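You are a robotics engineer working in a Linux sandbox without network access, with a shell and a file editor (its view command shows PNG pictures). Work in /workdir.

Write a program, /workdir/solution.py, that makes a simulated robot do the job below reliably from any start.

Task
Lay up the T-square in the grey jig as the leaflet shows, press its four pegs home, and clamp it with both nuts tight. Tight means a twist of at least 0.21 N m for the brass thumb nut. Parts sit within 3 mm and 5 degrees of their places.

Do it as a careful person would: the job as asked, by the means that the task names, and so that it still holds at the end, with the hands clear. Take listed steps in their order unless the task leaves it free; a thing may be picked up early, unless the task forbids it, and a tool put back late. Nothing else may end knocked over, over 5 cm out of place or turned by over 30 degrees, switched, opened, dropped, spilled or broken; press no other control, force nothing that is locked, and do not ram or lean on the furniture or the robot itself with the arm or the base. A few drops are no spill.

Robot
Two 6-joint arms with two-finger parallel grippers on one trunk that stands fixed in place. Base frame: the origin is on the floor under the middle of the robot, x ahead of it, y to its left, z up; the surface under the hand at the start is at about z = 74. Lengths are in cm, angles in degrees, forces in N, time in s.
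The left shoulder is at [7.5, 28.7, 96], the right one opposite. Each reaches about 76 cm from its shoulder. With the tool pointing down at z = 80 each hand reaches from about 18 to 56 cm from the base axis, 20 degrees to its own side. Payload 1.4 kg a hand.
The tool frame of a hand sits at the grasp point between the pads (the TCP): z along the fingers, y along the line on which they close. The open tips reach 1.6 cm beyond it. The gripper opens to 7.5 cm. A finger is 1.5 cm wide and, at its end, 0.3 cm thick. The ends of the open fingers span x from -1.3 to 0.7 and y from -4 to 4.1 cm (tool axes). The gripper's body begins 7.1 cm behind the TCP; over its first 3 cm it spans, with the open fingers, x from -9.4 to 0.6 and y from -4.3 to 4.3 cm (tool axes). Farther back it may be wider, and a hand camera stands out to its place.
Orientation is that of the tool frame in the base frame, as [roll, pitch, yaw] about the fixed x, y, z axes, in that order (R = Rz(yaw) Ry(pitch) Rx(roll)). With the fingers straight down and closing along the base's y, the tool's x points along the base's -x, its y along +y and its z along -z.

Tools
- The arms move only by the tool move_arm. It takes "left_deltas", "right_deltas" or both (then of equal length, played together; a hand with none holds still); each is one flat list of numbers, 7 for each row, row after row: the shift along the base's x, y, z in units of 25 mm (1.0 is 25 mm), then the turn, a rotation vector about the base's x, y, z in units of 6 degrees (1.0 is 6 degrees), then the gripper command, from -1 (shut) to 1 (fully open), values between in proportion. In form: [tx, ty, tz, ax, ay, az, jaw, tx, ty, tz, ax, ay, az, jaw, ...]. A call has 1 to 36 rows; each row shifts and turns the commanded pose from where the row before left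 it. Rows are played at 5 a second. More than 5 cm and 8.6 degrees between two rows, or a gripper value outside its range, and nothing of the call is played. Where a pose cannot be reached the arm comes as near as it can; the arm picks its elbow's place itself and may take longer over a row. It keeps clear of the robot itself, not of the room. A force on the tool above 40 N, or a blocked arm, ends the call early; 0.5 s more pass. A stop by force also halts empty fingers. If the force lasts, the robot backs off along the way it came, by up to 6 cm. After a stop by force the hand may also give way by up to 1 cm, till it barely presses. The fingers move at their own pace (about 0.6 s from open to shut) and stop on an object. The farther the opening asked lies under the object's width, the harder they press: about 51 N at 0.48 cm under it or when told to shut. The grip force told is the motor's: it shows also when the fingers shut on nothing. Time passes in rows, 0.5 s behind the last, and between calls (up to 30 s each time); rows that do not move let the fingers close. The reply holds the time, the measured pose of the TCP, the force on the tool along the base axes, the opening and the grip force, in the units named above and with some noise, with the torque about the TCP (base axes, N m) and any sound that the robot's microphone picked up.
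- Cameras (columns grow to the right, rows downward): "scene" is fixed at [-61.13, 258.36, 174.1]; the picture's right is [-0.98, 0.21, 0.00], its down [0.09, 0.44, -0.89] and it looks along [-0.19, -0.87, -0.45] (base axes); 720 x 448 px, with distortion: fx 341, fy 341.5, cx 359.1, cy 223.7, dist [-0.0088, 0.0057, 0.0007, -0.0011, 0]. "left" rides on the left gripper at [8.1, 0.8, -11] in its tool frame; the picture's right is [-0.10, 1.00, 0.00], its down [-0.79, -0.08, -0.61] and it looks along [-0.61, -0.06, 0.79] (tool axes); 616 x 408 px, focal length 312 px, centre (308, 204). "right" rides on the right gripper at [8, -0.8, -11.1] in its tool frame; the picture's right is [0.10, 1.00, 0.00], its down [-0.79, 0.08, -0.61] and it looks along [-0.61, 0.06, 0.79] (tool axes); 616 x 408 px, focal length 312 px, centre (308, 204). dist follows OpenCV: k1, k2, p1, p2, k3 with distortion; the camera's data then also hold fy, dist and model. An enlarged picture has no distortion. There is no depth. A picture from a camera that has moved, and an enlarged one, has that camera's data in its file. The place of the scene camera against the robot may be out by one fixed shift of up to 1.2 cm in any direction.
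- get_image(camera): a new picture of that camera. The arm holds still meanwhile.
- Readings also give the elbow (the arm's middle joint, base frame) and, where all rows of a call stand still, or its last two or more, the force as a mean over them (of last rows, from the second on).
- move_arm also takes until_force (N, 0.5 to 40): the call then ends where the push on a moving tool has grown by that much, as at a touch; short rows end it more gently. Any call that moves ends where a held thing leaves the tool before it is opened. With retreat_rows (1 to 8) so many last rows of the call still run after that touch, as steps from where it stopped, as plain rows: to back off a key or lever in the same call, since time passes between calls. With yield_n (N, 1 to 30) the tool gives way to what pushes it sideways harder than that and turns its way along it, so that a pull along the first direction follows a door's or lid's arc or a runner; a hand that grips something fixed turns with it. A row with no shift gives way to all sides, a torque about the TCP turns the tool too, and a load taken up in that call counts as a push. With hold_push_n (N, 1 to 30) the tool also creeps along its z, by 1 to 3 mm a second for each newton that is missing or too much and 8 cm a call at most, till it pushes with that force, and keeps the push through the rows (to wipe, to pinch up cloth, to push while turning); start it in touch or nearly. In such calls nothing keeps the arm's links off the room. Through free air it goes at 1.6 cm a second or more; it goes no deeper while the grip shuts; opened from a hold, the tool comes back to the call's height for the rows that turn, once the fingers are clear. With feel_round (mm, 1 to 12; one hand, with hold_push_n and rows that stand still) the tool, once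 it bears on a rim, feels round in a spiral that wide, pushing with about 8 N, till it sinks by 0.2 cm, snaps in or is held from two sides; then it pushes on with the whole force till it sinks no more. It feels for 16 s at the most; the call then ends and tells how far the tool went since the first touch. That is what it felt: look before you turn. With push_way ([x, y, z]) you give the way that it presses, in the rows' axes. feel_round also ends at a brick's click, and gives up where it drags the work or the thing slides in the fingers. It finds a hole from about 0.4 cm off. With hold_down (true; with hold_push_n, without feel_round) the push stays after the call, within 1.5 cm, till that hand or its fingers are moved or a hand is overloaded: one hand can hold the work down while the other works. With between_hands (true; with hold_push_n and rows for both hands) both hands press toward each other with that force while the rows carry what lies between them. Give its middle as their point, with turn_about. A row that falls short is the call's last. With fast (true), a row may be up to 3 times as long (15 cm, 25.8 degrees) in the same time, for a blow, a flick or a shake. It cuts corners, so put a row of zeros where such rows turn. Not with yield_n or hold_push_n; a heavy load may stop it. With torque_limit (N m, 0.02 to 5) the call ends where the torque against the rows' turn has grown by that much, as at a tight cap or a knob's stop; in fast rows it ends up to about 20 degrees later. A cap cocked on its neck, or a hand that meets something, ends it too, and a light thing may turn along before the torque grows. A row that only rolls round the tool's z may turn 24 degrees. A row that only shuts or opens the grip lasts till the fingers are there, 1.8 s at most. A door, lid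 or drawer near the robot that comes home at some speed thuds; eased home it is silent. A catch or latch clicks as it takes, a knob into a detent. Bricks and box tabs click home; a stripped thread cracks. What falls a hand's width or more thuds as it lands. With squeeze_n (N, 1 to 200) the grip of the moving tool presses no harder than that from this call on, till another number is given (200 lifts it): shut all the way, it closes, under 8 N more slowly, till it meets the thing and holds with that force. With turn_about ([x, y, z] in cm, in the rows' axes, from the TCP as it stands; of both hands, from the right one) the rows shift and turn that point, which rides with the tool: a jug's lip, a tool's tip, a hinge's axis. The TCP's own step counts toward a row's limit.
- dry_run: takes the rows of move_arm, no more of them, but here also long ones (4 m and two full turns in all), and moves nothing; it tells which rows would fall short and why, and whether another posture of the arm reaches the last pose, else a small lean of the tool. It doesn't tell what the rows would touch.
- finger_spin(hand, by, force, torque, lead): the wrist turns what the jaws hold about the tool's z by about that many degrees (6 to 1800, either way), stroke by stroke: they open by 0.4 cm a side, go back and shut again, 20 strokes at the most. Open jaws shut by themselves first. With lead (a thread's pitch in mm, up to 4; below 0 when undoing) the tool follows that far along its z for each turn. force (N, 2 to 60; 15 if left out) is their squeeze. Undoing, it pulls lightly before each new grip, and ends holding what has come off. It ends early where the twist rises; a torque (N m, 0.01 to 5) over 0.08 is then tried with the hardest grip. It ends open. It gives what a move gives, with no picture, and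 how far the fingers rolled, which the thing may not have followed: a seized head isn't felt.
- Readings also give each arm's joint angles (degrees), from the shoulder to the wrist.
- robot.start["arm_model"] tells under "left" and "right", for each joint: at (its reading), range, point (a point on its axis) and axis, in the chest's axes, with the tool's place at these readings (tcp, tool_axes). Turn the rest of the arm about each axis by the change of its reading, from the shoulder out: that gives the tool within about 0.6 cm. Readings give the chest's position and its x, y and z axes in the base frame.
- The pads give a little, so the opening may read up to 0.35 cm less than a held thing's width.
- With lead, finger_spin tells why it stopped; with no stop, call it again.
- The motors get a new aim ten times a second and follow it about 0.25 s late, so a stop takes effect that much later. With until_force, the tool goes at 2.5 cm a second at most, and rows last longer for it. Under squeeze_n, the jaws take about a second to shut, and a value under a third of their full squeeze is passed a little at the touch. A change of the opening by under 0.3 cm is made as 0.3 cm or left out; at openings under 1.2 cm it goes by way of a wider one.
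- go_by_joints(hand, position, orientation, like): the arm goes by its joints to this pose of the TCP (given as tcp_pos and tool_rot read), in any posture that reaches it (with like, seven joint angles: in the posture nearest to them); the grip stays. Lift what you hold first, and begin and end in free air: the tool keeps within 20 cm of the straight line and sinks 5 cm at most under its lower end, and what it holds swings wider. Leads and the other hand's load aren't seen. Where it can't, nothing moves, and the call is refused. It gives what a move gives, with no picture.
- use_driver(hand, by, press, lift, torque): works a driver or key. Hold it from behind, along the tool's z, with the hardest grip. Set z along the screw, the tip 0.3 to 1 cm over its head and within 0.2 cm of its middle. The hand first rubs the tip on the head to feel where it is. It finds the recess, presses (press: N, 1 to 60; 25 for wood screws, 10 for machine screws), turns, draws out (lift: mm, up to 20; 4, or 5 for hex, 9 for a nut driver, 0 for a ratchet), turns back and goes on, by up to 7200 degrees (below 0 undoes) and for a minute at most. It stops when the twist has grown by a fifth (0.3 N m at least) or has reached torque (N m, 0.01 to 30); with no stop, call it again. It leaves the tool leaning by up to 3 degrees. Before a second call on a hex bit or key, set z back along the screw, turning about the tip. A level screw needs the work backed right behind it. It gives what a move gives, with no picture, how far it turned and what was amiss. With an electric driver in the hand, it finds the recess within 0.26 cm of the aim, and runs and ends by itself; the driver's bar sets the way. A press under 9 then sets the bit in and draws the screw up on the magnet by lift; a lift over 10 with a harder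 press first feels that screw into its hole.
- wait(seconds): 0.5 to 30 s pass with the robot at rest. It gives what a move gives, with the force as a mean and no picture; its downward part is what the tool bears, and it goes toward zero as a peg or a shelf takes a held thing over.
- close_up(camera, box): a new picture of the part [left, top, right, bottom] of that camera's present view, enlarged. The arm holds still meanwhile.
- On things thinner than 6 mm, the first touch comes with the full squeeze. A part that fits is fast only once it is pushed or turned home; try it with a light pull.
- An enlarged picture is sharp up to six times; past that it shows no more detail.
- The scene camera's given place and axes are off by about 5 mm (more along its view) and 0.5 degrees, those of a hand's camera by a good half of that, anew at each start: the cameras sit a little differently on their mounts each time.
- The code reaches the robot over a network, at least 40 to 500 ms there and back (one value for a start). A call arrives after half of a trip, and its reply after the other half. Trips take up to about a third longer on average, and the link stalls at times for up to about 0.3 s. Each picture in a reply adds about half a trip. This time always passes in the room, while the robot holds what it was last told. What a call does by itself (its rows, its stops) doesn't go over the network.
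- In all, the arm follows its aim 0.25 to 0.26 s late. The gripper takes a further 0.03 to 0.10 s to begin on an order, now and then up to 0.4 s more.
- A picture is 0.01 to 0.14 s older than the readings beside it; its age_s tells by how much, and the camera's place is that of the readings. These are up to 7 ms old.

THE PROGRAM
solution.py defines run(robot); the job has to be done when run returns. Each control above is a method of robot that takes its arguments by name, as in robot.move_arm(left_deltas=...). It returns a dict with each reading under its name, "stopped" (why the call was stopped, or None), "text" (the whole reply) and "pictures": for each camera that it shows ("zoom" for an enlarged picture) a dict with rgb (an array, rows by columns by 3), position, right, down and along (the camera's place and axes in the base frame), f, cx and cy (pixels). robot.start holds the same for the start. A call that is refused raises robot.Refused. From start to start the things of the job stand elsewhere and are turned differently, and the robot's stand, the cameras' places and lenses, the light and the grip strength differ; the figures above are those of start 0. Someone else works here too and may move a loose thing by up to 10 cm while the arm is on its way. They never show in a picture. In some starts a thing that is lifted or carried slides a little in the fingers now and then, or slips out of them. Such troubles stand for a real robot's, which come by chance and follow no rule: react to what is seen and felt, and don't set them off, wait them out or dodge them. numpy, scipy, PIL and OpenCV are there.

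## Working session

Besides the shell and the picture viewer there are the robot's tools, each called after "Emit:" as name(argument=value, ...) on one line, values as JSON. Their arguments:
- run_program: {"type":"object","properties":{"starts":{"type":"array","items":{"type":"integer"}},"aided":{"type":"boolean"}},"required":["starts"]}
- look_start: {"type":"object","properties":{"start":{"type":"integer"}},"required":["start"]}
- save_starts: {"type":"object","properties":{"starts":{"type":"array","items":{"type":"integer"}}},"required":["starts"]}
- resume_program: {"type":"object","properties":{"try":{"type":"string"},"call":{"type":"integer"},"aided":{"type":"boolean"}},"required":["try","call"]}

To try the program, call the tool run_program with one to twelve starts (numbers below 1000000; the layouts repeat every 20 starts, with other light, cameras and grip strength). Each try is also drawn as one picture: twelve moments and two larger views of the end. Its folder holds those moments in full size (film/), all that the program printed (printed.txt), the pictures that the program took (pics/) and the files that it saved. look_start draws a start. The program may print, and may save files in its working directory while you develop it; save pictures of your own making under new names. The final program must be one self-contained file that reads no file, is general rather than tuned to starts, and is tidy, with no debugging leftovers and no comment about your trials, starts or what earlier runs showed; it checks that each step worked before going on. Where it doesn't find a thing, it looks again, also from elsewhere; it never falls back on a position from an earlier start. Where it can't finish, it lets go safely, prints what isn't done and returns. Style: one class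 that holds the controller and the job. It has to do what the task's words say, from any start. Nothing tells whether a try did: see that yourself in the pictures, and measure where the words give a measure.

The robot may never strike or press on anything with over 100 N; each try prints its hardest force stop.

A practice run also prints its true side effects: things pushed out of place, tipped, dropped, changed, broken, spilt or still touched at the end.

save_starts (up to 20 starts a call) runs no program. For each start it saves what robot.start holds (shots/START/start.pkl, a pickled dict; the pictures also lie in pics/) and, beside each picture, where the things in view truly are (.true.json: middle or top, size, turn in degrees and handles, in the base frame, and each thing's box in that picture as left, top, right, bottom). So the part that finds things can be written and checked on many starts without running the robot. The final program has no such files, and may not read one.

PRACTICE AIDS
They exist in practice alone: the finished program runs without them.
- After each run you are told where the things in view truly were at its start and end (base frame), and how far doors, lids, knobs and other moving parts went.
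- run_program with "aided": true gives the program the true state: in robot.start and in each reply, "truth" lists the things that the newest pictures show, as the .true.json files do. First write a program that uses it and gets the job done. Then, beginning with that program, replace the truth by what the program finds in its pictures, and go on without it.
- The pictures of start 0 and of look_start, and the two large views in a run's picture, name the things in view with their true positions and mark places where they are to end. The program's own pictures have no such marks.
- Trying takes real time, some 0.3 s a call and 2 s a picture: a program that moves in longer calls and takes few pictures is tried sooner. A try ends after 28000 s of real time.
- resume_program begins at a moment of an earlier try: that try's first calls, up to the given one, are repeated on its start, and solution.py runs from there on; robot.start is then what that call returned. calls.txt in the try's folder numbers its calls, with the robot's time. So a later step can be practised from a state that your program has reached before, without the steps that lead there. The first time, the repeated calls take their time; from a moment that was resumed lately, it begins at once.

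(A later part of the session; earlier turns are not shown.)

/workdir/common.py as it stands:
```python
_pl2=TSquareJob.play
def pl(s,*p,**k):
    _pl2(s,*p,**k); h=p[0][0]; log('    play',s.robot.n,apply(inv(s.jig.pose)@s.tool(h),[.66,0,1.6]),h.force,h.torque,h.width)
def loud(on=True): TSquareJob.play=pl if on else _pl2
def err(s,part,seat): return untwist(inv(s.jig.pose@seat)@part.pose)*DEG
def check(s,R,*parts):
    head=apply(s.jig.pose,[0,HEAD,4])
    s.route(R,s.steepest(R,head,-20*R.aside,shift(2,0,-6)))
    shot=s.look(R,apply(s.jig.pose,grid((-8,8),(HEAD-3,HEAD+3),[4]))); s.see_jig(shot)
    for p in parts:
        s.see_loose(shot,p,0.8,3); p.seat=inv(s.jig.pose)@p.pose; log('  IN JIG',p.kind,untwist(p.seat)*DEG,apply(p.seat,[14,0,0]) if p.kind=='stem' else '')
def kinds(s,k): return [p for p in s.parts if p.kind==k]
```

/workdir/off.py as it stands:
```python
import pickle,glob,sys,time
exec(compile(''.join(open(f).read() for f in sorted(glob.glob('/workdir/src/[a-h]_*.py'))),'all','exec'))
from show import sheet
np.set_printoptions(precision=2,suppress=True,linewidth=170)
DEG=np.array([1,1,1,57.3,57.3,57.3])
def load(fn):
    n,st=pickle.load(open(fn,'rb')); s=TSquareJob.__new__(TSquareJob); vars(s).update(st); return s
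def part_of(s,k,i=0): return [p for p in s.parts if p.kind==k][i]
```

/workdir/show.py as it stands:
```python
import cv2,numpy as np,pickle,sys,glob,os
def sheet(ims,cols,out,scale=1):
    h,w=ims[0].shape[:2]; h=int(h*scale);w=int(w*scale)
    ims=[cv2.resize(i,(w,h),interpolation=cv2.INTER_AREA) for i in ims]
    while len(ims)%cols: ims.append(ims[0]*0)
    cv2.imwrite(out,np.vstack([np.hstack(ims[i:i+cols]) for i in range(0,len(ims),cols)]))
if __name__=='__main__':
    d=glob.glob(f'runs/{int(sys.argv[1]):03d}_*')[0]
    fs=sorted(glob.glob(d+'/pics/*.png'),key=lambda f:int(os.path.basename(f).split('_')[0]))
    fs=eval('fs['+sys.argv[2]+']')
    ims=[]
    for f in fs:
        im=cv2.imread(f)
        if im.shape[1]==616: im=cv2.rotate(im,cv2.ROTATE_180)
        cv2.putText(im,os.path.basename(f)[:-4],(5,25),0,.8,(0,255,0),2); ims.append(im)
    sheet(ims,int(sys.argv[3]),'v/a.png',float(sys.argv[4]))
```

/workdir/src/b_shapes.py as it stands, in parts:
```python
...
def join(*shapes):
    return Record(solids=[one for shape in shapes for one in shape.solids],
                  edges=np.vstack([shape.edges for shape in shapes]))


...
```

```bash
cd /workdir; for d in runs/051_start*; do awk '/## STEP 0 /,/## STEP 1 /' $d/log.txt | grep "search" | python -c "
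import sys,re
print('$d'[-2:],' | '.join(l.split()[1]+' '+','.join(re.findall(r'\((\d\.\d+),',l)) for l in sys.stdin))"; done; python - <<'P'
from off import *
s=load('runs/051_start20/ck_03.pkl'); print(s.hands[1].arm.limits.T, s.hands[0].arm.limits.T)
P
```

```text
20 stem 0.66 | bar 0.82 | dark 1.12,1.0 | filler 0.89,0.83 | nut 1.05,1.01 | pegs 1.53,1.53,1.52,1.32
21 stem 0.7 | bar 0.87 | dark 1.06,0.96 | filler 0.85,0.82 | nut 1.03,0.97 | pegs 1.52,1.51,1.49,1.32
22 stem 0.63 | bar 0.81 | dark 1.12,0.95 | filler 0.77,0.72 | nut 1.01,1.01 | pegs 1.51,1.5,1.36,1.22
23 stem 0.85 | bar 0.85 | dark 0.98,0.91 | filler 0.87,0.87 | nut 1.05,0.99 | pegs 1.54,1.54,1.52,1.34
24 stem 0.82 | bar 0.88 | dark 1.02,0.9 | filler 0.87,0.83 | nut 1.07,1.03 | pegs 1.53,1.52,1.52,1.35
25 stem 0.72 | bar 0.79 | dark 0.93,0.88 | filler 0.83,0.81 | nut 1.04,1.01 | pegs 1.57,1.55,1.51,1.33
26 stem 0.82 | bar 0.85 | dark 1.11,0.96 | filler 0.91,0.83 | nut 1.04,1.0 | pegs 1.53,1.52,1.45,1.34
27 stem 0.8 | bar 0.88 | dark 1.0,0.86 | filler 0.89,0.87 | nut 1.02,0.98 | pegs 1.58,1.54,1.52,1.37
28 stem 0.72 | bar 0.88 | dark 1.07,0.94 | filler 0.83,0.78 | nut 1.02,0.98 | pegs 1.51,1.5,1.46,1.32
29 stem 0.69 | bar 0.78 | dark 1.02,0.9 | filler 0.83,0.8 | nut 1.06,1.03 | pegs 1.54,1.53,1.51,1.34
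30 stem 0.83 | bar 0.87 | dark 1.09,0.95 | filler 0.9,0.89 | nut 1.06,1.01 | pegs 1.55,1.52,1.51,1.32
32 stem 0.73 | bar 0.89 | dark 1.09,0.92 | filler 0.85,0.77 | nut 0.98,0.95 | pegs 1.55,1.55,1.52,1.34
[[-148.  -88.   18.  -88.    2. -118.]
 [ 173.  118.  175.   88.  178.  118.]] [[-148.  -88.   18.  -88.    2. -118.]
 [ 173.  118.  175.   88.  178.  118.]]
```

```bash
cd /workdir; ls; wc -l src/*; cat mk.sh; cat exp_full.py; cat ed.py
```

```text
__pycache__
cal.pkl
common.py
dev.py
devhook.py
e1.py
e2.py
e3.py
e4.py
e5.py
ed.py
exp.py
exp_full.py
exp_nut.py
fing.pkl
jigfit.pkl
kin.py
last.py
lg.sh
lib0.py
lib1.py
meas.py
meas2.py
meas3.py
mk.sh
o1.txt
o2.txt
off.py
pics
plot.py
re_.py
runs
sets.pkl
shots
show.py
solution.py
src
src_ctx5
src_ctx6a
src_ctx7a
start0
t1.py
t10.py
t11.py
t12.py
t13.py
t14.py
t15.py
t16.py
t2.py
t20.py
t21.py
t22.py
t23.py
t24.py
t25.py
t26.py
t27.py
t28.py
t29.py
t3.py
t30.py
t31.py
t32.py
t4.py
t5.py
t6.py
t7.py
t8.py
t9.py
v
vis.py
vs.py
   96 src/a_geom.py
  179 src/b_shapes.py
  288 src/c_vision.py
   85 src/d_arm.py
  199 src/e_ctrl.py
   70 src/f_survey.py
  350 src/g_move.py
  391 src/h_job.py
 1658 total
# usage: sh mk.sh [checkpoint.pkl]
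cat src/[a-h]_*.py > solution.py
if [ -n "$1" ]; then python - "$1" >> solution.py <<'P'
import sys,base64,pickle
b=open(sys.argv[1],'rb').read(); print("\nSTATE=%r"%base64.b64encode(b)); print('call',pickle.loads(b)[0],file=sys.stderr)
P
else echo "STATE=None" >> solution.py; fi
cat devhook.py common.py exp.py >> solution.py
python -m py_compile solution.py
import resource, traceback
_at=TSquareJob.attempt
def _attempt(s,name,step,*a):
    s.index=getattr(s,'index',0)
    checkpoint(s,f'{s.index:02d}'); log('## STEP',s.index,name,'cpu',round(time.process_time()),'real',time.strftime('%H:%M:%S'),'rss',resource.getrusage(0).ru_maxrss//1024)
    def logged(*a):
        try: return step(*a)
        except Exception as e:
            log('!! MISHAP',s.robot.n,repr(e),[f.name for f in traceback.extract_tb(e.__traceback__)][1:]); raise
    r=_at(s,name,logged,*a); s.index+=1
    if s.index>STOP: raise SystemExit
    return r
TSquareJob.attempt=_attempt
_sw=TSquareJob.swing
def _swing(s,hand,nut,first,angles,**k):
    r=_sw(s,hand,nut,first,angles,**k)
    if hand.jaw<-.9: log('   sw',s.robot.n,round(nut.turned),round(angles[-1],1),round(wrap(yaw_of(nut.pose@first@inv(s.tool(hand)))-90)+90,1),hand.width,apply(inv(nut.pose)@s.tool(hand)@inv(turn(Z,-angles[-1])@first),[0,0,0]),hand.force,hand.torque[2])
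    return r
TSquareJob.swing=_swing
_sh=TSquareJob.see_height
def _seeh(s,shot,p):
    r=_sh(s,shot,p); log('  height',p.kind,round(r,2),round(p.seat[2,3],2),s.heard); return r
TSquareJob.see_height=_seeh
_ci=TSquareJob.count_in
def _count(s,p,seat):
    log('  IN',p.kind,seat[:3,3],round(yaw_of(seat),2),apply(seat,[12,0,0]) if p.kind=='stem' else ''); _ci(s,p,seat)
TSquareJob.count_in=_count
_sk=TSquareJob.seek
def _seek(s,p):
    was=p.pose; _sk(s,p); log('  seek',p.kind,was[:3,3],round(yaw_of(was),1),'->',p.pose[:3,3],round(yaw_of(p.pose),1),round(lean_of(p.pose),1))
TSquareJob.seek=_seek
_sj=TSquareJob.slide_jig
def _slide(s,goal):
    _sj(s,goal); log('  jig',s.jig.pose[:3,3],round(yaw_of(s.jig.pose),1),'goal',goal[:3,3],round(yaw_of(goal),1))
TSquareJob.slide_jig=_slide
verbose('drive','rake')
_sl=TSquareJob.see_lying
def _lying(s,shot,p,roughs):
    global log
    keep=log; log=lambda *a:None
    try: r=_sl(s,shot,p,roughs)
    finally: log=keep
    log('   lying',shot.n,p.kind,round(float(r[0]),2),r[1][:3,3],round(yaw_of(r[1]),1),untwist(inv(levelled(r[1]))@r[1])[3:5]*57.3); return r
TSquareJob.see_lying=_lying
_rk=TSquareJob.rake
def _rake(s,stem):
    pl=s.play
    def play(*p,**k):
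        pl(*p,**k); h=p[0][0]
        if s.tool(h)[2,3]<81: log('    play',s.robot.n,apply(s.tool(h),[.66,0,1.6]),h.angles,h.force)
    s.play=play
    try: _rk(s,stem)
    finally: del s.play
TSquareJob.rake=_rake
STOP=99
def run(robot):
    s=begin(robot)
    if STATE is not None:
        s.find_mount=lambda h:None; st=TSquareJob.steps(s)[s.index:]; TSquareJob.steps=lambda s:st; TSquareJob.find_mount=lambda s,h:None; del s.find_mount
    try: s.run()
    except SystemExit: pass
    log('## END',s.robot.n,s.reply['t'],time.process_time())
def sub(fn,old,new,count=1):
    fn='/workdir/'+fn; s=open(fn).read(); assert old in s,(fn,old); open(fn,'w').write(s.replace(old,new,count))
def cut(fn,a,b,new):
    fn='/workdir/'+fn; s=open(fn).read(); i=s.index(a); j=s.index(b,i) if b else len(s); open(fn,'w').write(s[:i]+new+s[j:])
A,B,C,D,E,F,G,H=('src/'+n+'.py' for n in 'a_geom b_shapes c_vision d_arm e_ctrl f_survey g_move h_job'.split())
```

```bash
cd /workdir; cat src/a_*.py src/b_*.py
```

```text
"""Lays up the T-square in its jig, presses the four pegs home and clamps it with both nuts.

Lengths are in cm and angles in degrees, except inside twists (radians). A pose is a 4 x 4 matrix.
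"""
import contextlib
import functools
import itertools
from types import SimpleNamespace as Record

import cv2
import numpy as np
from numpy.linalg import inv, norm
from scipy import fft
from scipy.optimize import least_squares
from scipy.spatial import ConvexHull
from scipy.spatial.transform import Rotation

X, Y, Z = np.eye(3)


# ---------------------------------------------------------------- poses

def pose(place=(0, 0, 0), axes=np.eye(3)):
    matrix = np.eye(4)
    matrix[:3, :3], matrix[:3, 3] = axes, place
    return matrix


def twist(vector):
    """The pose made of a shift and a rotation vector."""
    return pose(vector[:3], cv2.Rodrigues(np.array(vector[3:], float))[0])


def untwist(matrix):
    return np.r_[matrix[:3, 3], Rotation.from_matrix(matrix[:3, :3]).as_rotvec()]


def shift(x=0.0, y=0.0, z=0.0):
    return pose((x, y, z))


def turn(axis, degrees):
    return twist(np.r_[0, 0, 0, axis * np.radians(degrees)])


def flat(x, y, z, yaw=0.0):
    return shift(x, y, z) @ turn(Z, yaw)


def pointing(place, heading, tilt):
    """A tool at this place, its fingers raised from straight down by tilt toward heading."""
    return flat(*place, heading) @ turn(Y, 180 - tilt)


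def tipped(place, heading, tilt):
    """As pointing, but with the lowest corner of the finger tips at this place."""
    return pointing(place, heading, tilt) @ shift(-0.66, 0, -1.6)


def levelled(matrix):
    return flat(*matrix[:3, 3], yaw_of(matrix))


def apply(matrix, points):
    return np.asarray(points, float) @ matrix[:3, :3].T + matrix[:3, 3]


def gap(goal, start):
    """The shift and the rotation vector, in base axes, that lead from one pose to another."""
    return np.r_[goal[:3, 3] - start[:3, 3], untwist(goal @ inv(start))[3:]]


def yaw_of(matrix):
    return np.degrees(np.arctan2(matrix[1, 0] - matrix[0, 1], matrix[0, 0] + matrix[1, 1]))


def lean_of(matrix):
    return np.degrees(np.arccos(np.clip(matrix[2, 2], -1, 1)))


def wrap(degrees, period=360):
    return (degrees + period / 2) % period - period / 2


def unit(vectors):
    return vectors / (norm(vectors, axis=-1, keepdims=True) + 1e-12)


def grid(*axes):
    return np.stack(np.meshgrid(*axes, indexing="ij"), -1).reshape(-1, len(axes))


def span(reach, step):
    count = int(round(reach / step))
    return np.arange(-count, count + 1) * step


# ---------------------------------------------------------------- shapes
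# A shape is a set of convex solids, which hide what lies behind them, and of edge points. An edge
# point is a row: place, direction, the normals of its two faces, and a radius. A radius above
# zero marks the outline of a round rod, which depends on where it is seen from.

def solid(corners):
    corners = np.array(corners, float).reshape(-1, 3)
    planes = np.unique(ConvexHull(corners).equations.round(6), axis=0)
    return Record(solids=[(corners, planes)], edges=np.zeros((0, 13)))


def join(*shapes):
    return Record(solids=[one for shape in shapes for one in shape.solids],
                  edges=np.vstack([shape.edges for shape in shapes]))


def line(start, end, face_a, face_b, step):
    start, end = np.array(start, float), np.array(end, float)
    count = int(round(norm(end - start) / step))
    rows = [np.r_[start + (end - start) * (i + 0.5) / count, unit(end - start), face_a, face_b, 0]
            for i in range(count)]
    return Record(solids=[], edges=np.array(rows).reshape(-1, 13))


def prism(rings, step, uprights=True):
    """A convex solid through level rings of corners, lowest first, each counter-clockwise."""
    rings = np.array(rings, float)
    ahead = np.roll(rings, -1, 1)
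    sides = unit(np.cross((ahead - rings)[:-1], np.diff(rings, axis=0)))
    faces = [[-Z] * rings.shape[1], *sides, [Z] * rings.shape[1]]
    parts = [solid(rings)]
    for k, i in np.ndindex(rings.shape[:2]):
        parts.append(line(rings[k, i], ahead[k, i], faces[k][i], faces[k + 1][i], step))
        if uprights and k < len(sides):
            parts.append(line(rings[k, i], rings[k + 1, i], sides[k, i - 1], sides[k, i], step))
    return join(*parts)


def block(xs, ys, zs, step, bevel=0.0):
    (x0, x1), (y0, y1) = sorted(xs), sorted(ys)
    levels = [(zs[0], 0), (zs[1] - 1.5 * bevel, 0)] + [(zs[1], bevel)] * (bevel > 0)
    return prism([[(x0 + b, y0 + b, z), (x1 - b, y0 + b, z), (x1 - b, y1 - b, z), (x0 + b, y1 - b, z)]
                  for z, b in levels], step)


def ring(x, y, z, radius, count):
    angles = np.arange(count) * 2 * np.pi / count
    return np.c_[x + radius * np.cos(angles), y + radius * np.sin(angles), np.full(count, z)]


def rim(x, y, z, radius, count=14, face=Z):
    """A level circle, such as the mouth of a hole."""
    along = np.cross(Z, ring(0, 0, 0, 1, count))
    faces = np.tile(np.r_[face, face, 0], (count, 1))
    return Record(solids=[], edges=np.c_[ring(x, y, z, radius, count), along, faces])


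def rod(x, y, zs, radius, step):
    """An upright round rod."""
    rows = [np.r_[x, y, z, side * Z, np.zeros(6), radius]
            for z in np.arange(zs[0] + step / 2, zs[1], step) for side in (1, -1)]
    body = solid([ring(x, y, z, 0.98 * radius, 12) for z in zs])
    return Record(solids=body.solids, edges=np.array(rows))


def cone(zs, radii):
    """A short round taper, with its two rims."""
    return prism([ring(0, 0, z, radius, 14) for z, radius in zip(zs, radii)], 0.13, uprights=False)


def strip(length, width, height, holes, radius):
    """A drilled strip of wood along x, with its origin in the middle of its underside."""
    body = block((-length / 2, length / 2), (-width / 2, width / 2), (0, height), 0.3)
    return join(body, *[rim(x, y, height, r) for (x, y), r in zip(holes, np.resize(radius, len(holes)))])


# The jig's origin is under the middle of its plate; x runs along the head, y from tail to head.
PLATE, BED, FENCE, STACK = 1.8, 2.6, 4.4, 4.65
HEAD, TAIL, STUD, STUD_TOP = 11.5, -12.0, 9.8, 7.1
BORES = (-4.75, -1.05, 1.05, 4.75)
TABLE, BOARD, BATTEN = 74.0, 0.9, 0.9
PEG_HOME, NUT_START, NUT_HOME, PITCH = 2.85, 6.55, 5.85, 0.125


def jig_shape():
    up = (PLATE, FENCE)
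    parts = [block((-11.4, 11.4), (-16, 16), (0, PLATE), 0.8),
             block((-7.64, 7.64), (HEAD - 1.5, HEAD + 1.5), (PLATE, BED), 0.5),
             block((-0.9, 0.9), (HEAD + 1.94, HEAD + 2.74), up, 0.3, 0.15),
             block((-1.9, 1.9), (TAIL - 1.5, TAIL + 1.5), (PLATE, 3.55), 0.4)]
    for a in (1, -1):
        parts += [block((a * 7.64, a * 8.44), (HEAD - 2.74, HEAD + 2.74), up, 0.3, 0.15),
                  block((a * 6.2, a * 7.64), (HEAD + 1.94, HEAD + 2.74), up, 0.3, 0.15),
                  block((a * 6.2, a * 7.64), (HEAD - 1.94, HEAD - 2.74), up, 0.3, 0.15),
                  block((a * 1.94, a * 2.74), (TAIL - 1.5, TAIL + 1.5), up, 0.3, 0.15),
                  rod(a * STUD, HEAD, (PLATE, STUD_TOP - 0.15), 0.39, 0.25),
                  rim(a * STUD, HEAD, STUD_TOP, 0.3, 10)]
    return join(*parts)


def make_part(kind):
    """A loose part: its shape, size, holes, and the turn after which it looks the same."""
    bores = [(x, 0) for x in BORES]
    size, holes, period = {
        "dark cheek": ((15.2, 3.8, 0.95), bores, 180), "red cheek": ((15.2, 3.8, 0.6), bores, 180),
        "stem": ((28, 3.8, 0.5), [(12.1, 1.05), (12.1, -1.05)], 360), "filler": ((5.7, 3.8, 0.5), [(0, 0)], 180),
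        "bar": ((22.4, 3, 1.2), bores + [(-STUD, 0), (STUD, 0)], 180),
        "peg": ((0.8, 0.8, 2.9), [], 15), "nut": ((2.9, 2.9, 1.5), [(0, 0)], 30)}[kind]
    if kind == "peg":
        shape = join(rod(0, 0, (0.25, 2.65), 0.403, 0.1), cone((0, 0.25), (0.28, 0.4)), cone((2.65, 2.9), (0.4, 0.28)))
        shape.edges = shape.edges[(shape.edges[:, 12] > 0) | (np.abs(shape.edges[:, 2] - 1.45) > 1.3)]
    elif kind == "nut":
        head = [apply(turn(Z, 15), ring(0, 0, z, 1.5, 12)) for z in (0.5, 1.5)]
        shape = join(prism(head, 0.26, uprights=False), rim(0, 0, 1.5, 0.425), rod(0, 0, (0, 0.5), 0.8, 0.17))
    else:
        shape = strip(*size, holes, [0.555] * 4 + [0.46] * 2 if kind == "bar" else 0.415)
    if kind == "stem":
        shape = join(shape, *[line((-14, y, 0.5), (14, y, 0.5), Z, Z, 0.3) for y in (-1.65, 1.65)])
    return Record(kind=kind, shape=shape, size=size, holes=holes, period=period,
                  pose=None, seat=None, home=None, lost=False, turned=0.0)


def socket_shape():
    """The little block that a peg stands in."""
    return join(block((-0.95, 0.95), (-0.95, 0.95), (0, 1), 0.15), rim(0, 0, 1, 0.44))


def finger_edges(width):
    """The finger edges that a hand's own camera sees, in the tool frame."""
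    parts = []
    for a in (1, -1):
        y = a * width / 2
        for start, end, step in [((0.47, y, 1.6), (-0.46, y, 1.6), 0.12),
                                 ((-0.75, y, 1.4), (-3.03, y + a * 0.07, -1.4), 0.18),
                                 ((0.68, y + a * 0.337, 1.3), (0.885, y + a * 0.615, -1.09), 0.2),
                                 ((0.92, y + a * 0.696, -1.52), (1.132, y + a * 1.564, -4), 0.11),
                                 ((0.656, y + a * 0.03, 1.6), (0.656, y + a * 0.13, 1.6), 0.05)]:
            parts.append(line(start, end, X, X, step))
    return join(*parts)


@functools.lru_cache(64)
def gripper_shape(width, camera=False):
    """The fingers, the gripper's body and, if asked for, the camera, in the tool frame."""
    parts = [block((-9.4, 0.6), (-4.6, 4.6), (-12, -7.1), 3)]
    if camera:
        housing = [(-13, 0.6, 8.6), (-11.3, 0.6, 10), (-9.1, 8.2, 8.3)]
        parts.append(prism([[(back, -2.2, z), (front, -2.2, z), (front, 2.2, z), (back, 2.2, z)] for z, back, front in housing], 1))
    cuts = [(-6, -6.9, 1.3, 2.5), (-4, -5.2, 1.15, 1.6), (-1.4, -3.05, 0.92, 0.65), (1.6, -0.6, 0.66, 0.3)]
    for a in (1, -1):
        rings = []
        for z, back, front, thick in cuts:
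            low, high = sorted((a * width / 2, a * (width / 2 + thick)))
            rings.append([(back, low, z), (front, low, z), (front, high, z), (back, high, z)])
        parts += [prism(rings[:3], 1), prism(rings[2:], 0.4)]
    return join(*parts)


def apart(first, second):
    """Roughly how far two things are from touching; below zero if they overlap."""
    def reach(one, other):
        points = np.vstack([one.shape.edges[:, :3]] + [corners for corners, _ in one.shape.solids])
        points = apply(inv(other.pose) @ one.pose, points)
        return min((points @ planes[:, :3].T + planes[:, 3]).max(1).min() for _, planes in other.shape.solids)

    boxes = [apply(one.pose, np.vstack([corners for corners, _ in one.shape.solids])) for one in (first, second)]
    rough = max((boxes[0].min(0) - boxes[1].max(0)).max(), (boxes[1].min(0) - boxes[0].max(0)).max())
    return rough if rough > 2 else min(reach(first, second), reach(second, first))


def placed(thing, where):
    return Record(**{**vars(thing), "pose": where})


def box_of(part, grow=0.0):
    """The corners of the box round a part."""
    length, width, height = part.size
    return apply(part.pose, grid((-length / 2 - grow, length / 2 + grow), (-width / 2 - grow, width / 2 + grow), (0, height)))
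```

```bash
cd /workdir; cat src/c_*.py
```

```text
# ---------------------------------------------------------------- seeing
# A thing is a record with a shape and a pose. A shot is a record with a camera's pose and its
# views: the whole picture first, then any enlarged parts of it.

def make_view(picture):
    """A picture as brightness and two colour contrasts, all logarithmic, with its lens."""
    red, green, blue = np.log(picture["rgb"].astype(np.float32) + 25).transpose(2, 0, 1)
    colour = cv2.GaussianBlur(np.dstack([1.5 * (red - blue), 0.9 * (red + blue - 2 * green)]), (0, 0), 0.8)
    return Record(image=np.dstack([(red + green + blue) / 3, colour]), focal=picture["f"],
                  centre=np.array([picture["cx"], picture["cy"]]))


def camera_of(picture):
    axes = np.array([picture["right"], picture["down"], picture["along"]]).T
    return pose(picture["position"], Rotation.from_matrix(axes).as_matrix())


def pixels(view, points):
    return view.centre + view.focal * points[..., :2] / np.maximum(points[..., 2:], 0.5)


def in_frame(view, where, margin=4):
    return ((where > margin) & (where < np.array(view.image.shape[1::-1]) - 1 - margin)).all(-1)


def sample(image, where):
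    flat_list = where.reshape(-1, 2).astype(np.float32)
    padded = np.pad(flat_list, ((0, -len(flat_list) % 1024), (0, 0))).reshape(-1, 1024, 2)
    values = cv2.remap(image, padded, None, cv2.INTER_LINEAR)
    return values.reshape(-1, *image.shape[2:])[:len(flat_list)].reshape(where.shape[:-1] + image.shape[2:])


def hidden(thing, eye, points, grow=-0.02):
    """Which points lie behind or in the thing, grown by so much, as seen from eye."""
    local = apply(inv(thing.pose), np.vstack([eye, points]))
    covered = np.zeros(len(points), bool)
    for _, planes in thing.shape.solids:
        heights = local @ planes[:, :3].T + planes[:, 3] - grow
        a, b = heights[0], heights[1:]
        crossing = a / np.where(np.abs(a - b) < 1e-9, 1e-9, a - b)
        enters = np.where((a > 0) & (b <= 0), crossing, 0).max(1)
        leaves = np.where((a <= 0) & (b > 0), crossing, 1).min(1)
        covered |= (enters < leaves) & ~((a > 0) & (b > 0)).any(1)
    return covered


def outline(thing, eye, others=()):
    """The places and directions of the thing's edge points that can be seen from eye."""
    rows, axes = thing.shape.edges, thing.pose[:3, :3]
    points, along = apply(thing.pose, rows[:, :3]), rows[:, 3:6] @ axes.T
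    back = unit(eye - points)
    facing = np.maximum((back @ axes * rows[:, 6:9]).sum(1), (back @ axes * rows[:, 9:12]).sum(1))
    points = points + unit(np.cross(along, back)) * rows[:, 12:]
    seen = (facing > 0.08) | (rows[:, 12] > 0)
    seen[seen] = ~hidden(thing, eye, points[seen])
    for other in others:
        if other is not thing and seen.any():
            seen[seen] = ~hidden(other, eye, points[seen], getattr(other, "blur", -0.02))
    return points[seen], along[seen]


def find_edges(view, where, along, reach):
    """How far across each expected edge the likeliest real one lies (pixels), and how sure that is."""
    across = along[:, ::-1] * (-1, 1)
    steps = span(np.ceil(2.5 * reach + 3), 0.5)
    spots = where[:, None] + steps[:, None] * across[:, None]
    shade = sum(sample(view.image, spots + k * along[:, None]) for k in (-1.5, 0, 1.5)) / 3
    slope = norm(shade[:, 5:-3] + shade[:, 6:-2] + shade[:, 7:-1] / 2
                 - shade[:, 3:-5] - shade[:, 2:-6] - shade[:, 1:-7] / 2, axis=2) / 2.5
    left, middle, right, steps = slope[:, :-2], slope[:, 1:-1], slope[:, 2:], steps[5:-5]
    sure = ((middle >= left) & (middle > right)) * middle ** 2 / (middle ** 2 + 0.08 ** 2)
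    sure = sure * np.exp(-0.5 * (steps / reach) ** 2)
    best = np.arange(len(where)), (sure * np.sqrt(middle)).argmax(1)
    between = np.clip(0.5 * (left - right) / np.minimum(left - 2 * middle + right, -1e-9), -0.5, 0.5)
    return steps[best[1]] + 0.5 * between[best], sure[best]


def align(shots, things, others, pivot, spread, reaches, start=np.eye(4)):
    """The move of the things, as one body, that lays their edges on those in the shots.

    The move is expected to be within spread (three shifts, three turns) in the pivot's frame.
    reaches gives each round's search distance in pixels. Returns the move, the share of edge
    points that were met, and the move's covariance in the pivot's frame.
    """
    prior = np.diag(1 / np.r_[spread[:3], np.radians(spread[3:])] ** 2)
    seen = []
    for shot in shots:
        eye = apply(inv(start), shot.camera[:3, 3])
        screens = [placed(other, inv(start) @ other.pose) for other in others if not any(other is thing for thing in things)]
        points, along = map(np.vstack, zip(*[outline(thing, eye, screens + list(things)) for thing in things]))
        seen.append((shot, apply(inv(pivot), points), along @ pivot[:3, :3]))
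    move = inv(pivot) @ start @ pivot
    for reach in reaches:
        normal, pull, met = prior.copy(), -prior @ untwist(move), [np.zeros(5)]
        for shot, points, along in seen:
            to_camera = inv(shot.camera) @ pivot @ move
            ahead, tangent = apply(to_camera, points), along @ to_camera[:3, :3].T
            left_over = ahead[:, 2] > 2
            for view in shot.views[::-1]:
                where = pixels(view, ahead)
                use = left_over & in_frame(view, where)
                left_over = left_over & ~use
                if not use.any():
                    continue
                ray, depth = ahead[use, :2] / ahead[use, 2:], ahead[use, 2:]
                way = unit(tangent[use, :2] - ray * tangent[use, 2:])
                miss, sure = find_edges(view, where[use], way, reach * (view.focal / shot.views[0].focal) ** 0.5)
                across = way[:, ::-1] * (-1, 1)
                rate = view.focal / depth * np.c_[across, -(across * ray).sum(1)] @ to_camera[:3, :3]
                rate = np.c_[rate, np.cross(points[use], rate)]
                normal += rate.T @ (rate * sure[:, None]) / 4
                pull += rate.T @ (sure * miss) / 4
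                met.append(sure)
        move = move @ twist(np.linalg.solve(normal, pull))
    return pivot @ move @ inv(pivot), np.concatenate(met).mean(), inv(normal)


def cover(shot, view, things):
    """The part of the view that these things fill, as a mask."""
    mask = np.zeros(view.image.shape[:2], np.uint8)
    for thing in things:
        for corners, _ in thing.shape.solids:
            ahead = apply(inv(shot.camera) @ thing.pose, corners)
            if ahead[:, 2].max() > 2:
                cv2.fillConvexPoly(mask, cv2.convexHull(pixels(view, ahead).round().astype(np.int32)), 1)
    return cv2.dilate(mask, np.ones((7, 7), np.uint8)) > 0


def edge_field(view, masked, blur):
    """Edge strength times the cosine and sine of twice the edge's angle, for each pixel."""
    image = cv2.GaussianBlur(view.image, (0, 0), 0.7)
    dx, dy = cv2.Sobel(image, cv2.CV_32F, 1, 0) / 4, cv2.Sobel(image, cv2.CV_32F, 0, 1) / 4
    xx, xy, yy = (dx * dx).sum(2), (dx * dy).sum(2), (dy * dy).sum(2)
    field = np.dstack([yy - xx, -2 * xy]) / (xx + yy + 0.15 ** 2)[..., None] * ~masked[..., None]
    return cv2.GaussianBlur(field.astype(np.float32), (0, 0), blur)


def scan(shot, view, field, points, along, shifts):
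    """How well edge points agree with an edge field after each of these shifts."""
    axes = shot.camera[:3, :3]
    ahead = (apply(inv(shot.camera), points)[:, None] + shifts @ axes).astype(np.float32)
    tangent = (along @ axes).astype(np.float32)[:, None]
    ray = ahead[..., :2] / np.maximum(ahead[..., 2:], 0.5)
    u, v = (tangent[..., :2] - ray * tangent[..., 2:]).transpose(2, 0, 1)
    found = sample(field, view.centre.astype(np.float32) + np.float32(view.focal) * ray)
    return ((found[..., 0] * (u * u - v * v) + found[..., 1] * 2 * u * v) / (u * u + v * v + 1e-6)).mean(0)


def agreement(shot, field, thing, others):
    """How well a thing's long edges and, as much, its ends and holes agree with the shot's edge field."""
    points, along = outline(thing, shot.camera[:3, 3], others)
    long = np.abs(along @ thing.pose[:3, 0]) > 0.8
    return sum(scan(shot, shot.views[0], field, points[some], along[some], np.zeros((1, 3)))[0] / 2
               for some in (long, ~long) if some.any())


def thin(points, along, count):
    keep = np.unique(np.linspace(0, len(points) - 1, count).astype(int)) if len(points) else []
    return points[keep], along[keep]


def jig_by_colour(shot, screens, floor):
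    """Rough poses of the jig, from its blue fences and grey plate among the warm wood."""
    view = shot.views[0]
    warmth, free = view.image[..., 1], ~cover(shot, view, screens)
    grey = np.median(np.append(warmth[free & (warmth < 0.35)], 0))
    blue = (1 + np.tanh((grey - 0.3 - warmth) / 0.08)) * free
    cool = np.tanh((grey + 0.3 - warmth) / 0.15) * free
    fences = [grid((-8.04, 8.04), HEAD + span(2.4, 0.8), (3.2, 4.2)), grid((-6.8, 6.8), HEAD + span(2.3, 2.3)[::2], (3.2, 4.2)),
              grid((-0.5, 0.5), [HEAD + 2.3], (3.2, 4.2)), grid((-2.34, 2.34), TAIL + span(1, 1), (3.2, 4.2))]
    border = [grid((-10.6, 10.6), span(15, 3), [PLATE]), grid(span(9, 3), (-15.2, 15.2), [PLATE])]
    around = [grid((-13, 13), span(15, 3), [PLATE]), grid(span(9, 3), (-17.6, 17.6), [PLATE]),
              grid(span(4, 1), [HEAD], [BED]), grid(span(1, 1), [TAIL], [3.55])]
    tests = [(blue, np.vstack(fences)), (cool, np.vstack(border)), (-cool, np.vstack(around))]

    def scores(tests, poses, blur):
        to_camera = inv(shot.camera) @ poses
        return sum(sample(cv2.GaussianBlur(image.astype(np.float32), (0, 0), blur), pixels(
            view, points @ to_camera[:, :3, :3].transpose(0, 2, 1) + to_camera[:, None, :3, 3])).mean(1)
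            for image, points in tests)

    def stack(places, turns):
        poses = np.tile(np.eye(4), (len(places), 1, 1))
        poses[:, :3, 3], poses[:, :3, :3] = places, Rotation.from_rotvec(turns).as_matrix()
        return poses

    tries = grid(np.arange(34, 76, 1.5), span(36, 1.5), [floor], [0], [0], np.radians(np.arange(0, 360, 10)))
    wide = [(cv2.dilate(blue, np.ones((13, 13))), tests[0][1])] + tests[1:]
    marks = np.concatenate([scores(wide, stack(part[:, :3], part[:, 3:]), 5) for part in np.array_split(tries, 10)])
    rough, random = [], np.random.default_rng(0)
    for _ in range(3):
        best = tries[marks.argmax()]
        marks[(norm(tries[:, :2] - best[:2], axis=1) < 5) & (np.cos(tries[:, 5] - best[5]) > 0.9)] = -9
        base, mean, scatter = twist(best), np.zeros(6), np.diag([1.5, 1.5, 1.5, 0.06, 0.06, 0.1]) ** 2
        for blur in np.geomspace(6, 1.5, 14):
            draws = random.multivariate_normal(mean, 1.5 * scatter, 400)
            merit = scores(tests, base @ stack(draws[:, :3], draws[:, 3:]), blur) - 0.02 * norm(draws[:, 2:5] / (2, 0.08, 0.08), axis=1) ** 2
            elite = draws[np.argsort(merit)[-60:]]
            mean, scatter = elite.mean(0), np.cov(elite.T)
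        rough.append(base @ twist(mean))
    return rough



def from_above(shots, screens, plane, xs, ys):
    """The edges (as complex numbers) and the dark spots on a plane, merged from all shots."""
    points = apply(plane, grid(xs, ys, [0])).reshape(len(xs), len(ys), 3).transpose(1, 0, 2)
    edges, spots, weights = 0, 0, 1e-3
    for shot in shots:
        view, ahead = shot.views[0], apply(inv(shot.camera), points)
        where = pixels(view, ahead)
        taken = sample(cover(shot, view, [shot.gripper] + screens).astype(np.float32), where) > 0
        free = in_frame(view, where) & (ahead[..., 2] > 2) & ~taken
        image = sample(cv2.GaussianBlur(view.image, (0, 0), 0.7), where)
        dip = cv2.GaussianBlur(image[..., 0], (0, 0), 4.5) - cv2.GaussianBlur(image[..., 0], (0, 0), 1.5)
        weight = free * (shot.camera[2, 3] - plane[2, 3]) / (ahead ** 2).sum(2)
        edges = edges + weight * (edge_field(Record(image=image), ~free, 1.2) @ (1, 1j))
        spots, weights = spots + weight * np.tanh(dip / 0.3), weights + weight
    return edges / weights, cv2.dilate(spots / weights, np.ones((3, 3)))


def search(shots, screens, thing, plane, area, count):
    """The likeliest poses, each with its merit, of a thing that lies on an area of a plane."""
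    cell, top = 0.15, thing.size[2]
    xs, ys = (np.arange(low, high, cell) for low, high in area)
    edges, spots = from_above(shots, screens, plane @ shift(z=top), xs, ys)
    size = [fft.next_fast_len(n) for n in edges.shape]
    edges, spots = fft.fft2(edges.astype(np.complex64), size), fft.fft2(spots.astype(np.complex64), size)
    rows = thing.shape.edges[np.abs(thing.shape.edges[:, 2] - top) < 0.01]
    rows = rows[(rows[:, 8] < 0.5) | (rows[:, 11] < 0.5)]
    across = np.abs(rows[:, 4]) > 0.7
    share = np.where(across, 0.35 / across.sum(), 0.65 / (~across).sum())
    best, best_yaw = np.full(size, -1.0), np.zeros(size)
    for yaw in np.arange(0, thing.period, np.degrees(0.5 / thing.size[0])):
        spin, stamps = np.exp(1j * np.radians(yaw)), np.zeros((2, *size), np.complex64)
        marks = [(rows[:, :2], share * (spin * (rows[:, 3:5] @ (1, 1j))) ** 2),
                 (np.reshape(thing.holes, (-1, 2)), 0.5 / max(len(thing.holes), 1))]
        for stamp, (places, values) in zip(stamps, marks):
            places = spin * (places @ (1, 1j)) / cell
            np.add.at(stamp, (np.rint(places.imag).astype(int) % size[0], np.rint(places.real).astype(int) % size[1]), values)
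        stamps = fft.fft2(stamps).conj()
        score = fft.ifft2(edges * stamps[0] + spots * stamps[1]).real
        best_yaw[score > best], best = yaw, np.maximum(score, best)
    best, found = best[:len(ys), :len(xs)], []
    for _ in range(count):
        i, j = np.unravel_index(best.argmax(), best.shape)
        found.append((best[i, j], plane @ flat(xs[j], ys[i], 0, best_yaw[i, j])))
        best[np.hypot(*np.meshgrid(xs - xs[j], ys - ys[i])) < 0.8 * thing.size[1]] = -1
    return found


def search_pegs(shots, screens, level, area, count):
    """The likeliest places of upright pegs: a warm stripe over the shaded face of a socket."""
    places = grid(*(np.arange(low, high, 0.2) for low, high in area), [level])
    total, weights = 0, 4e-4
    for shot in shots:
        view, back = shot.views[0], shot.camera[:3, 3] - places
        toward = unit(back * (1, 1, 0))
        image = np.dstack([cv2.GaussianBlur(view.image[..., :2], (0, 0), 0.8), ~cover(shot, view, [shot.gripper] + screens)])

        def at(nearer, aside, up):
            spots = places + nearer * toward + aside * np.cross(Z, toward) + up * Z
            return sample(image, pixels(view, apply(inv(shot.camera), spots))).T

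        face, peg = (at(1, -0.4, 0.5) + at(1, 0.4, 0.5)) / 2, (at(0, 0, 2.1) + at(0, 0, 2.6)) / 2
        around = [at(2.1, 0, 0), at(0.8, -2.1, 0.5), at(0.8, 2.1, 0.5), (at(0.3, -0.7, 1) + at(0.3, 0.7, 1)) / 2]
        beside = [at(0, -0.9, 2.4), at(0, 0.9, 2.4), at(0, 0, 4.4)]
        weight = np.min([face, peg, *around, *beside], axis=0)[2] * (apply(inv(shot.camera), places)[:, 2] > 2) / (back ** 2).sum(1)
        total = total + weight * (np.tanh((np.min(around, axis=0) - face)[0] / 0.25)
                                  + np.tanh((peg - np.max(beside, axis=0))[1] / 0.15))
        weights = weights + weight
    score, found = total / weights, []
    for _ in range(count):
        found.append((score.max(), pose(places[score.argmax()])))
        score[norm(places - places[score.argmax()], axis=1) < 2] = -2
    return found


def redness(shots, points):
    """How bright and warm these points are in the shots that show them."""
    values = []
    for shot in shots:
        view = shot.views[0]
        where = pixels(view, apply(inv(shot.camera), points))
        seen = in_frame(view, where) & ~hidden(shot.gripper, shot.camera[:3, 3], points)
        values += list(sample(view.image, where)[seen] @ (1, 1, 1))
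    return np.median(values)
```

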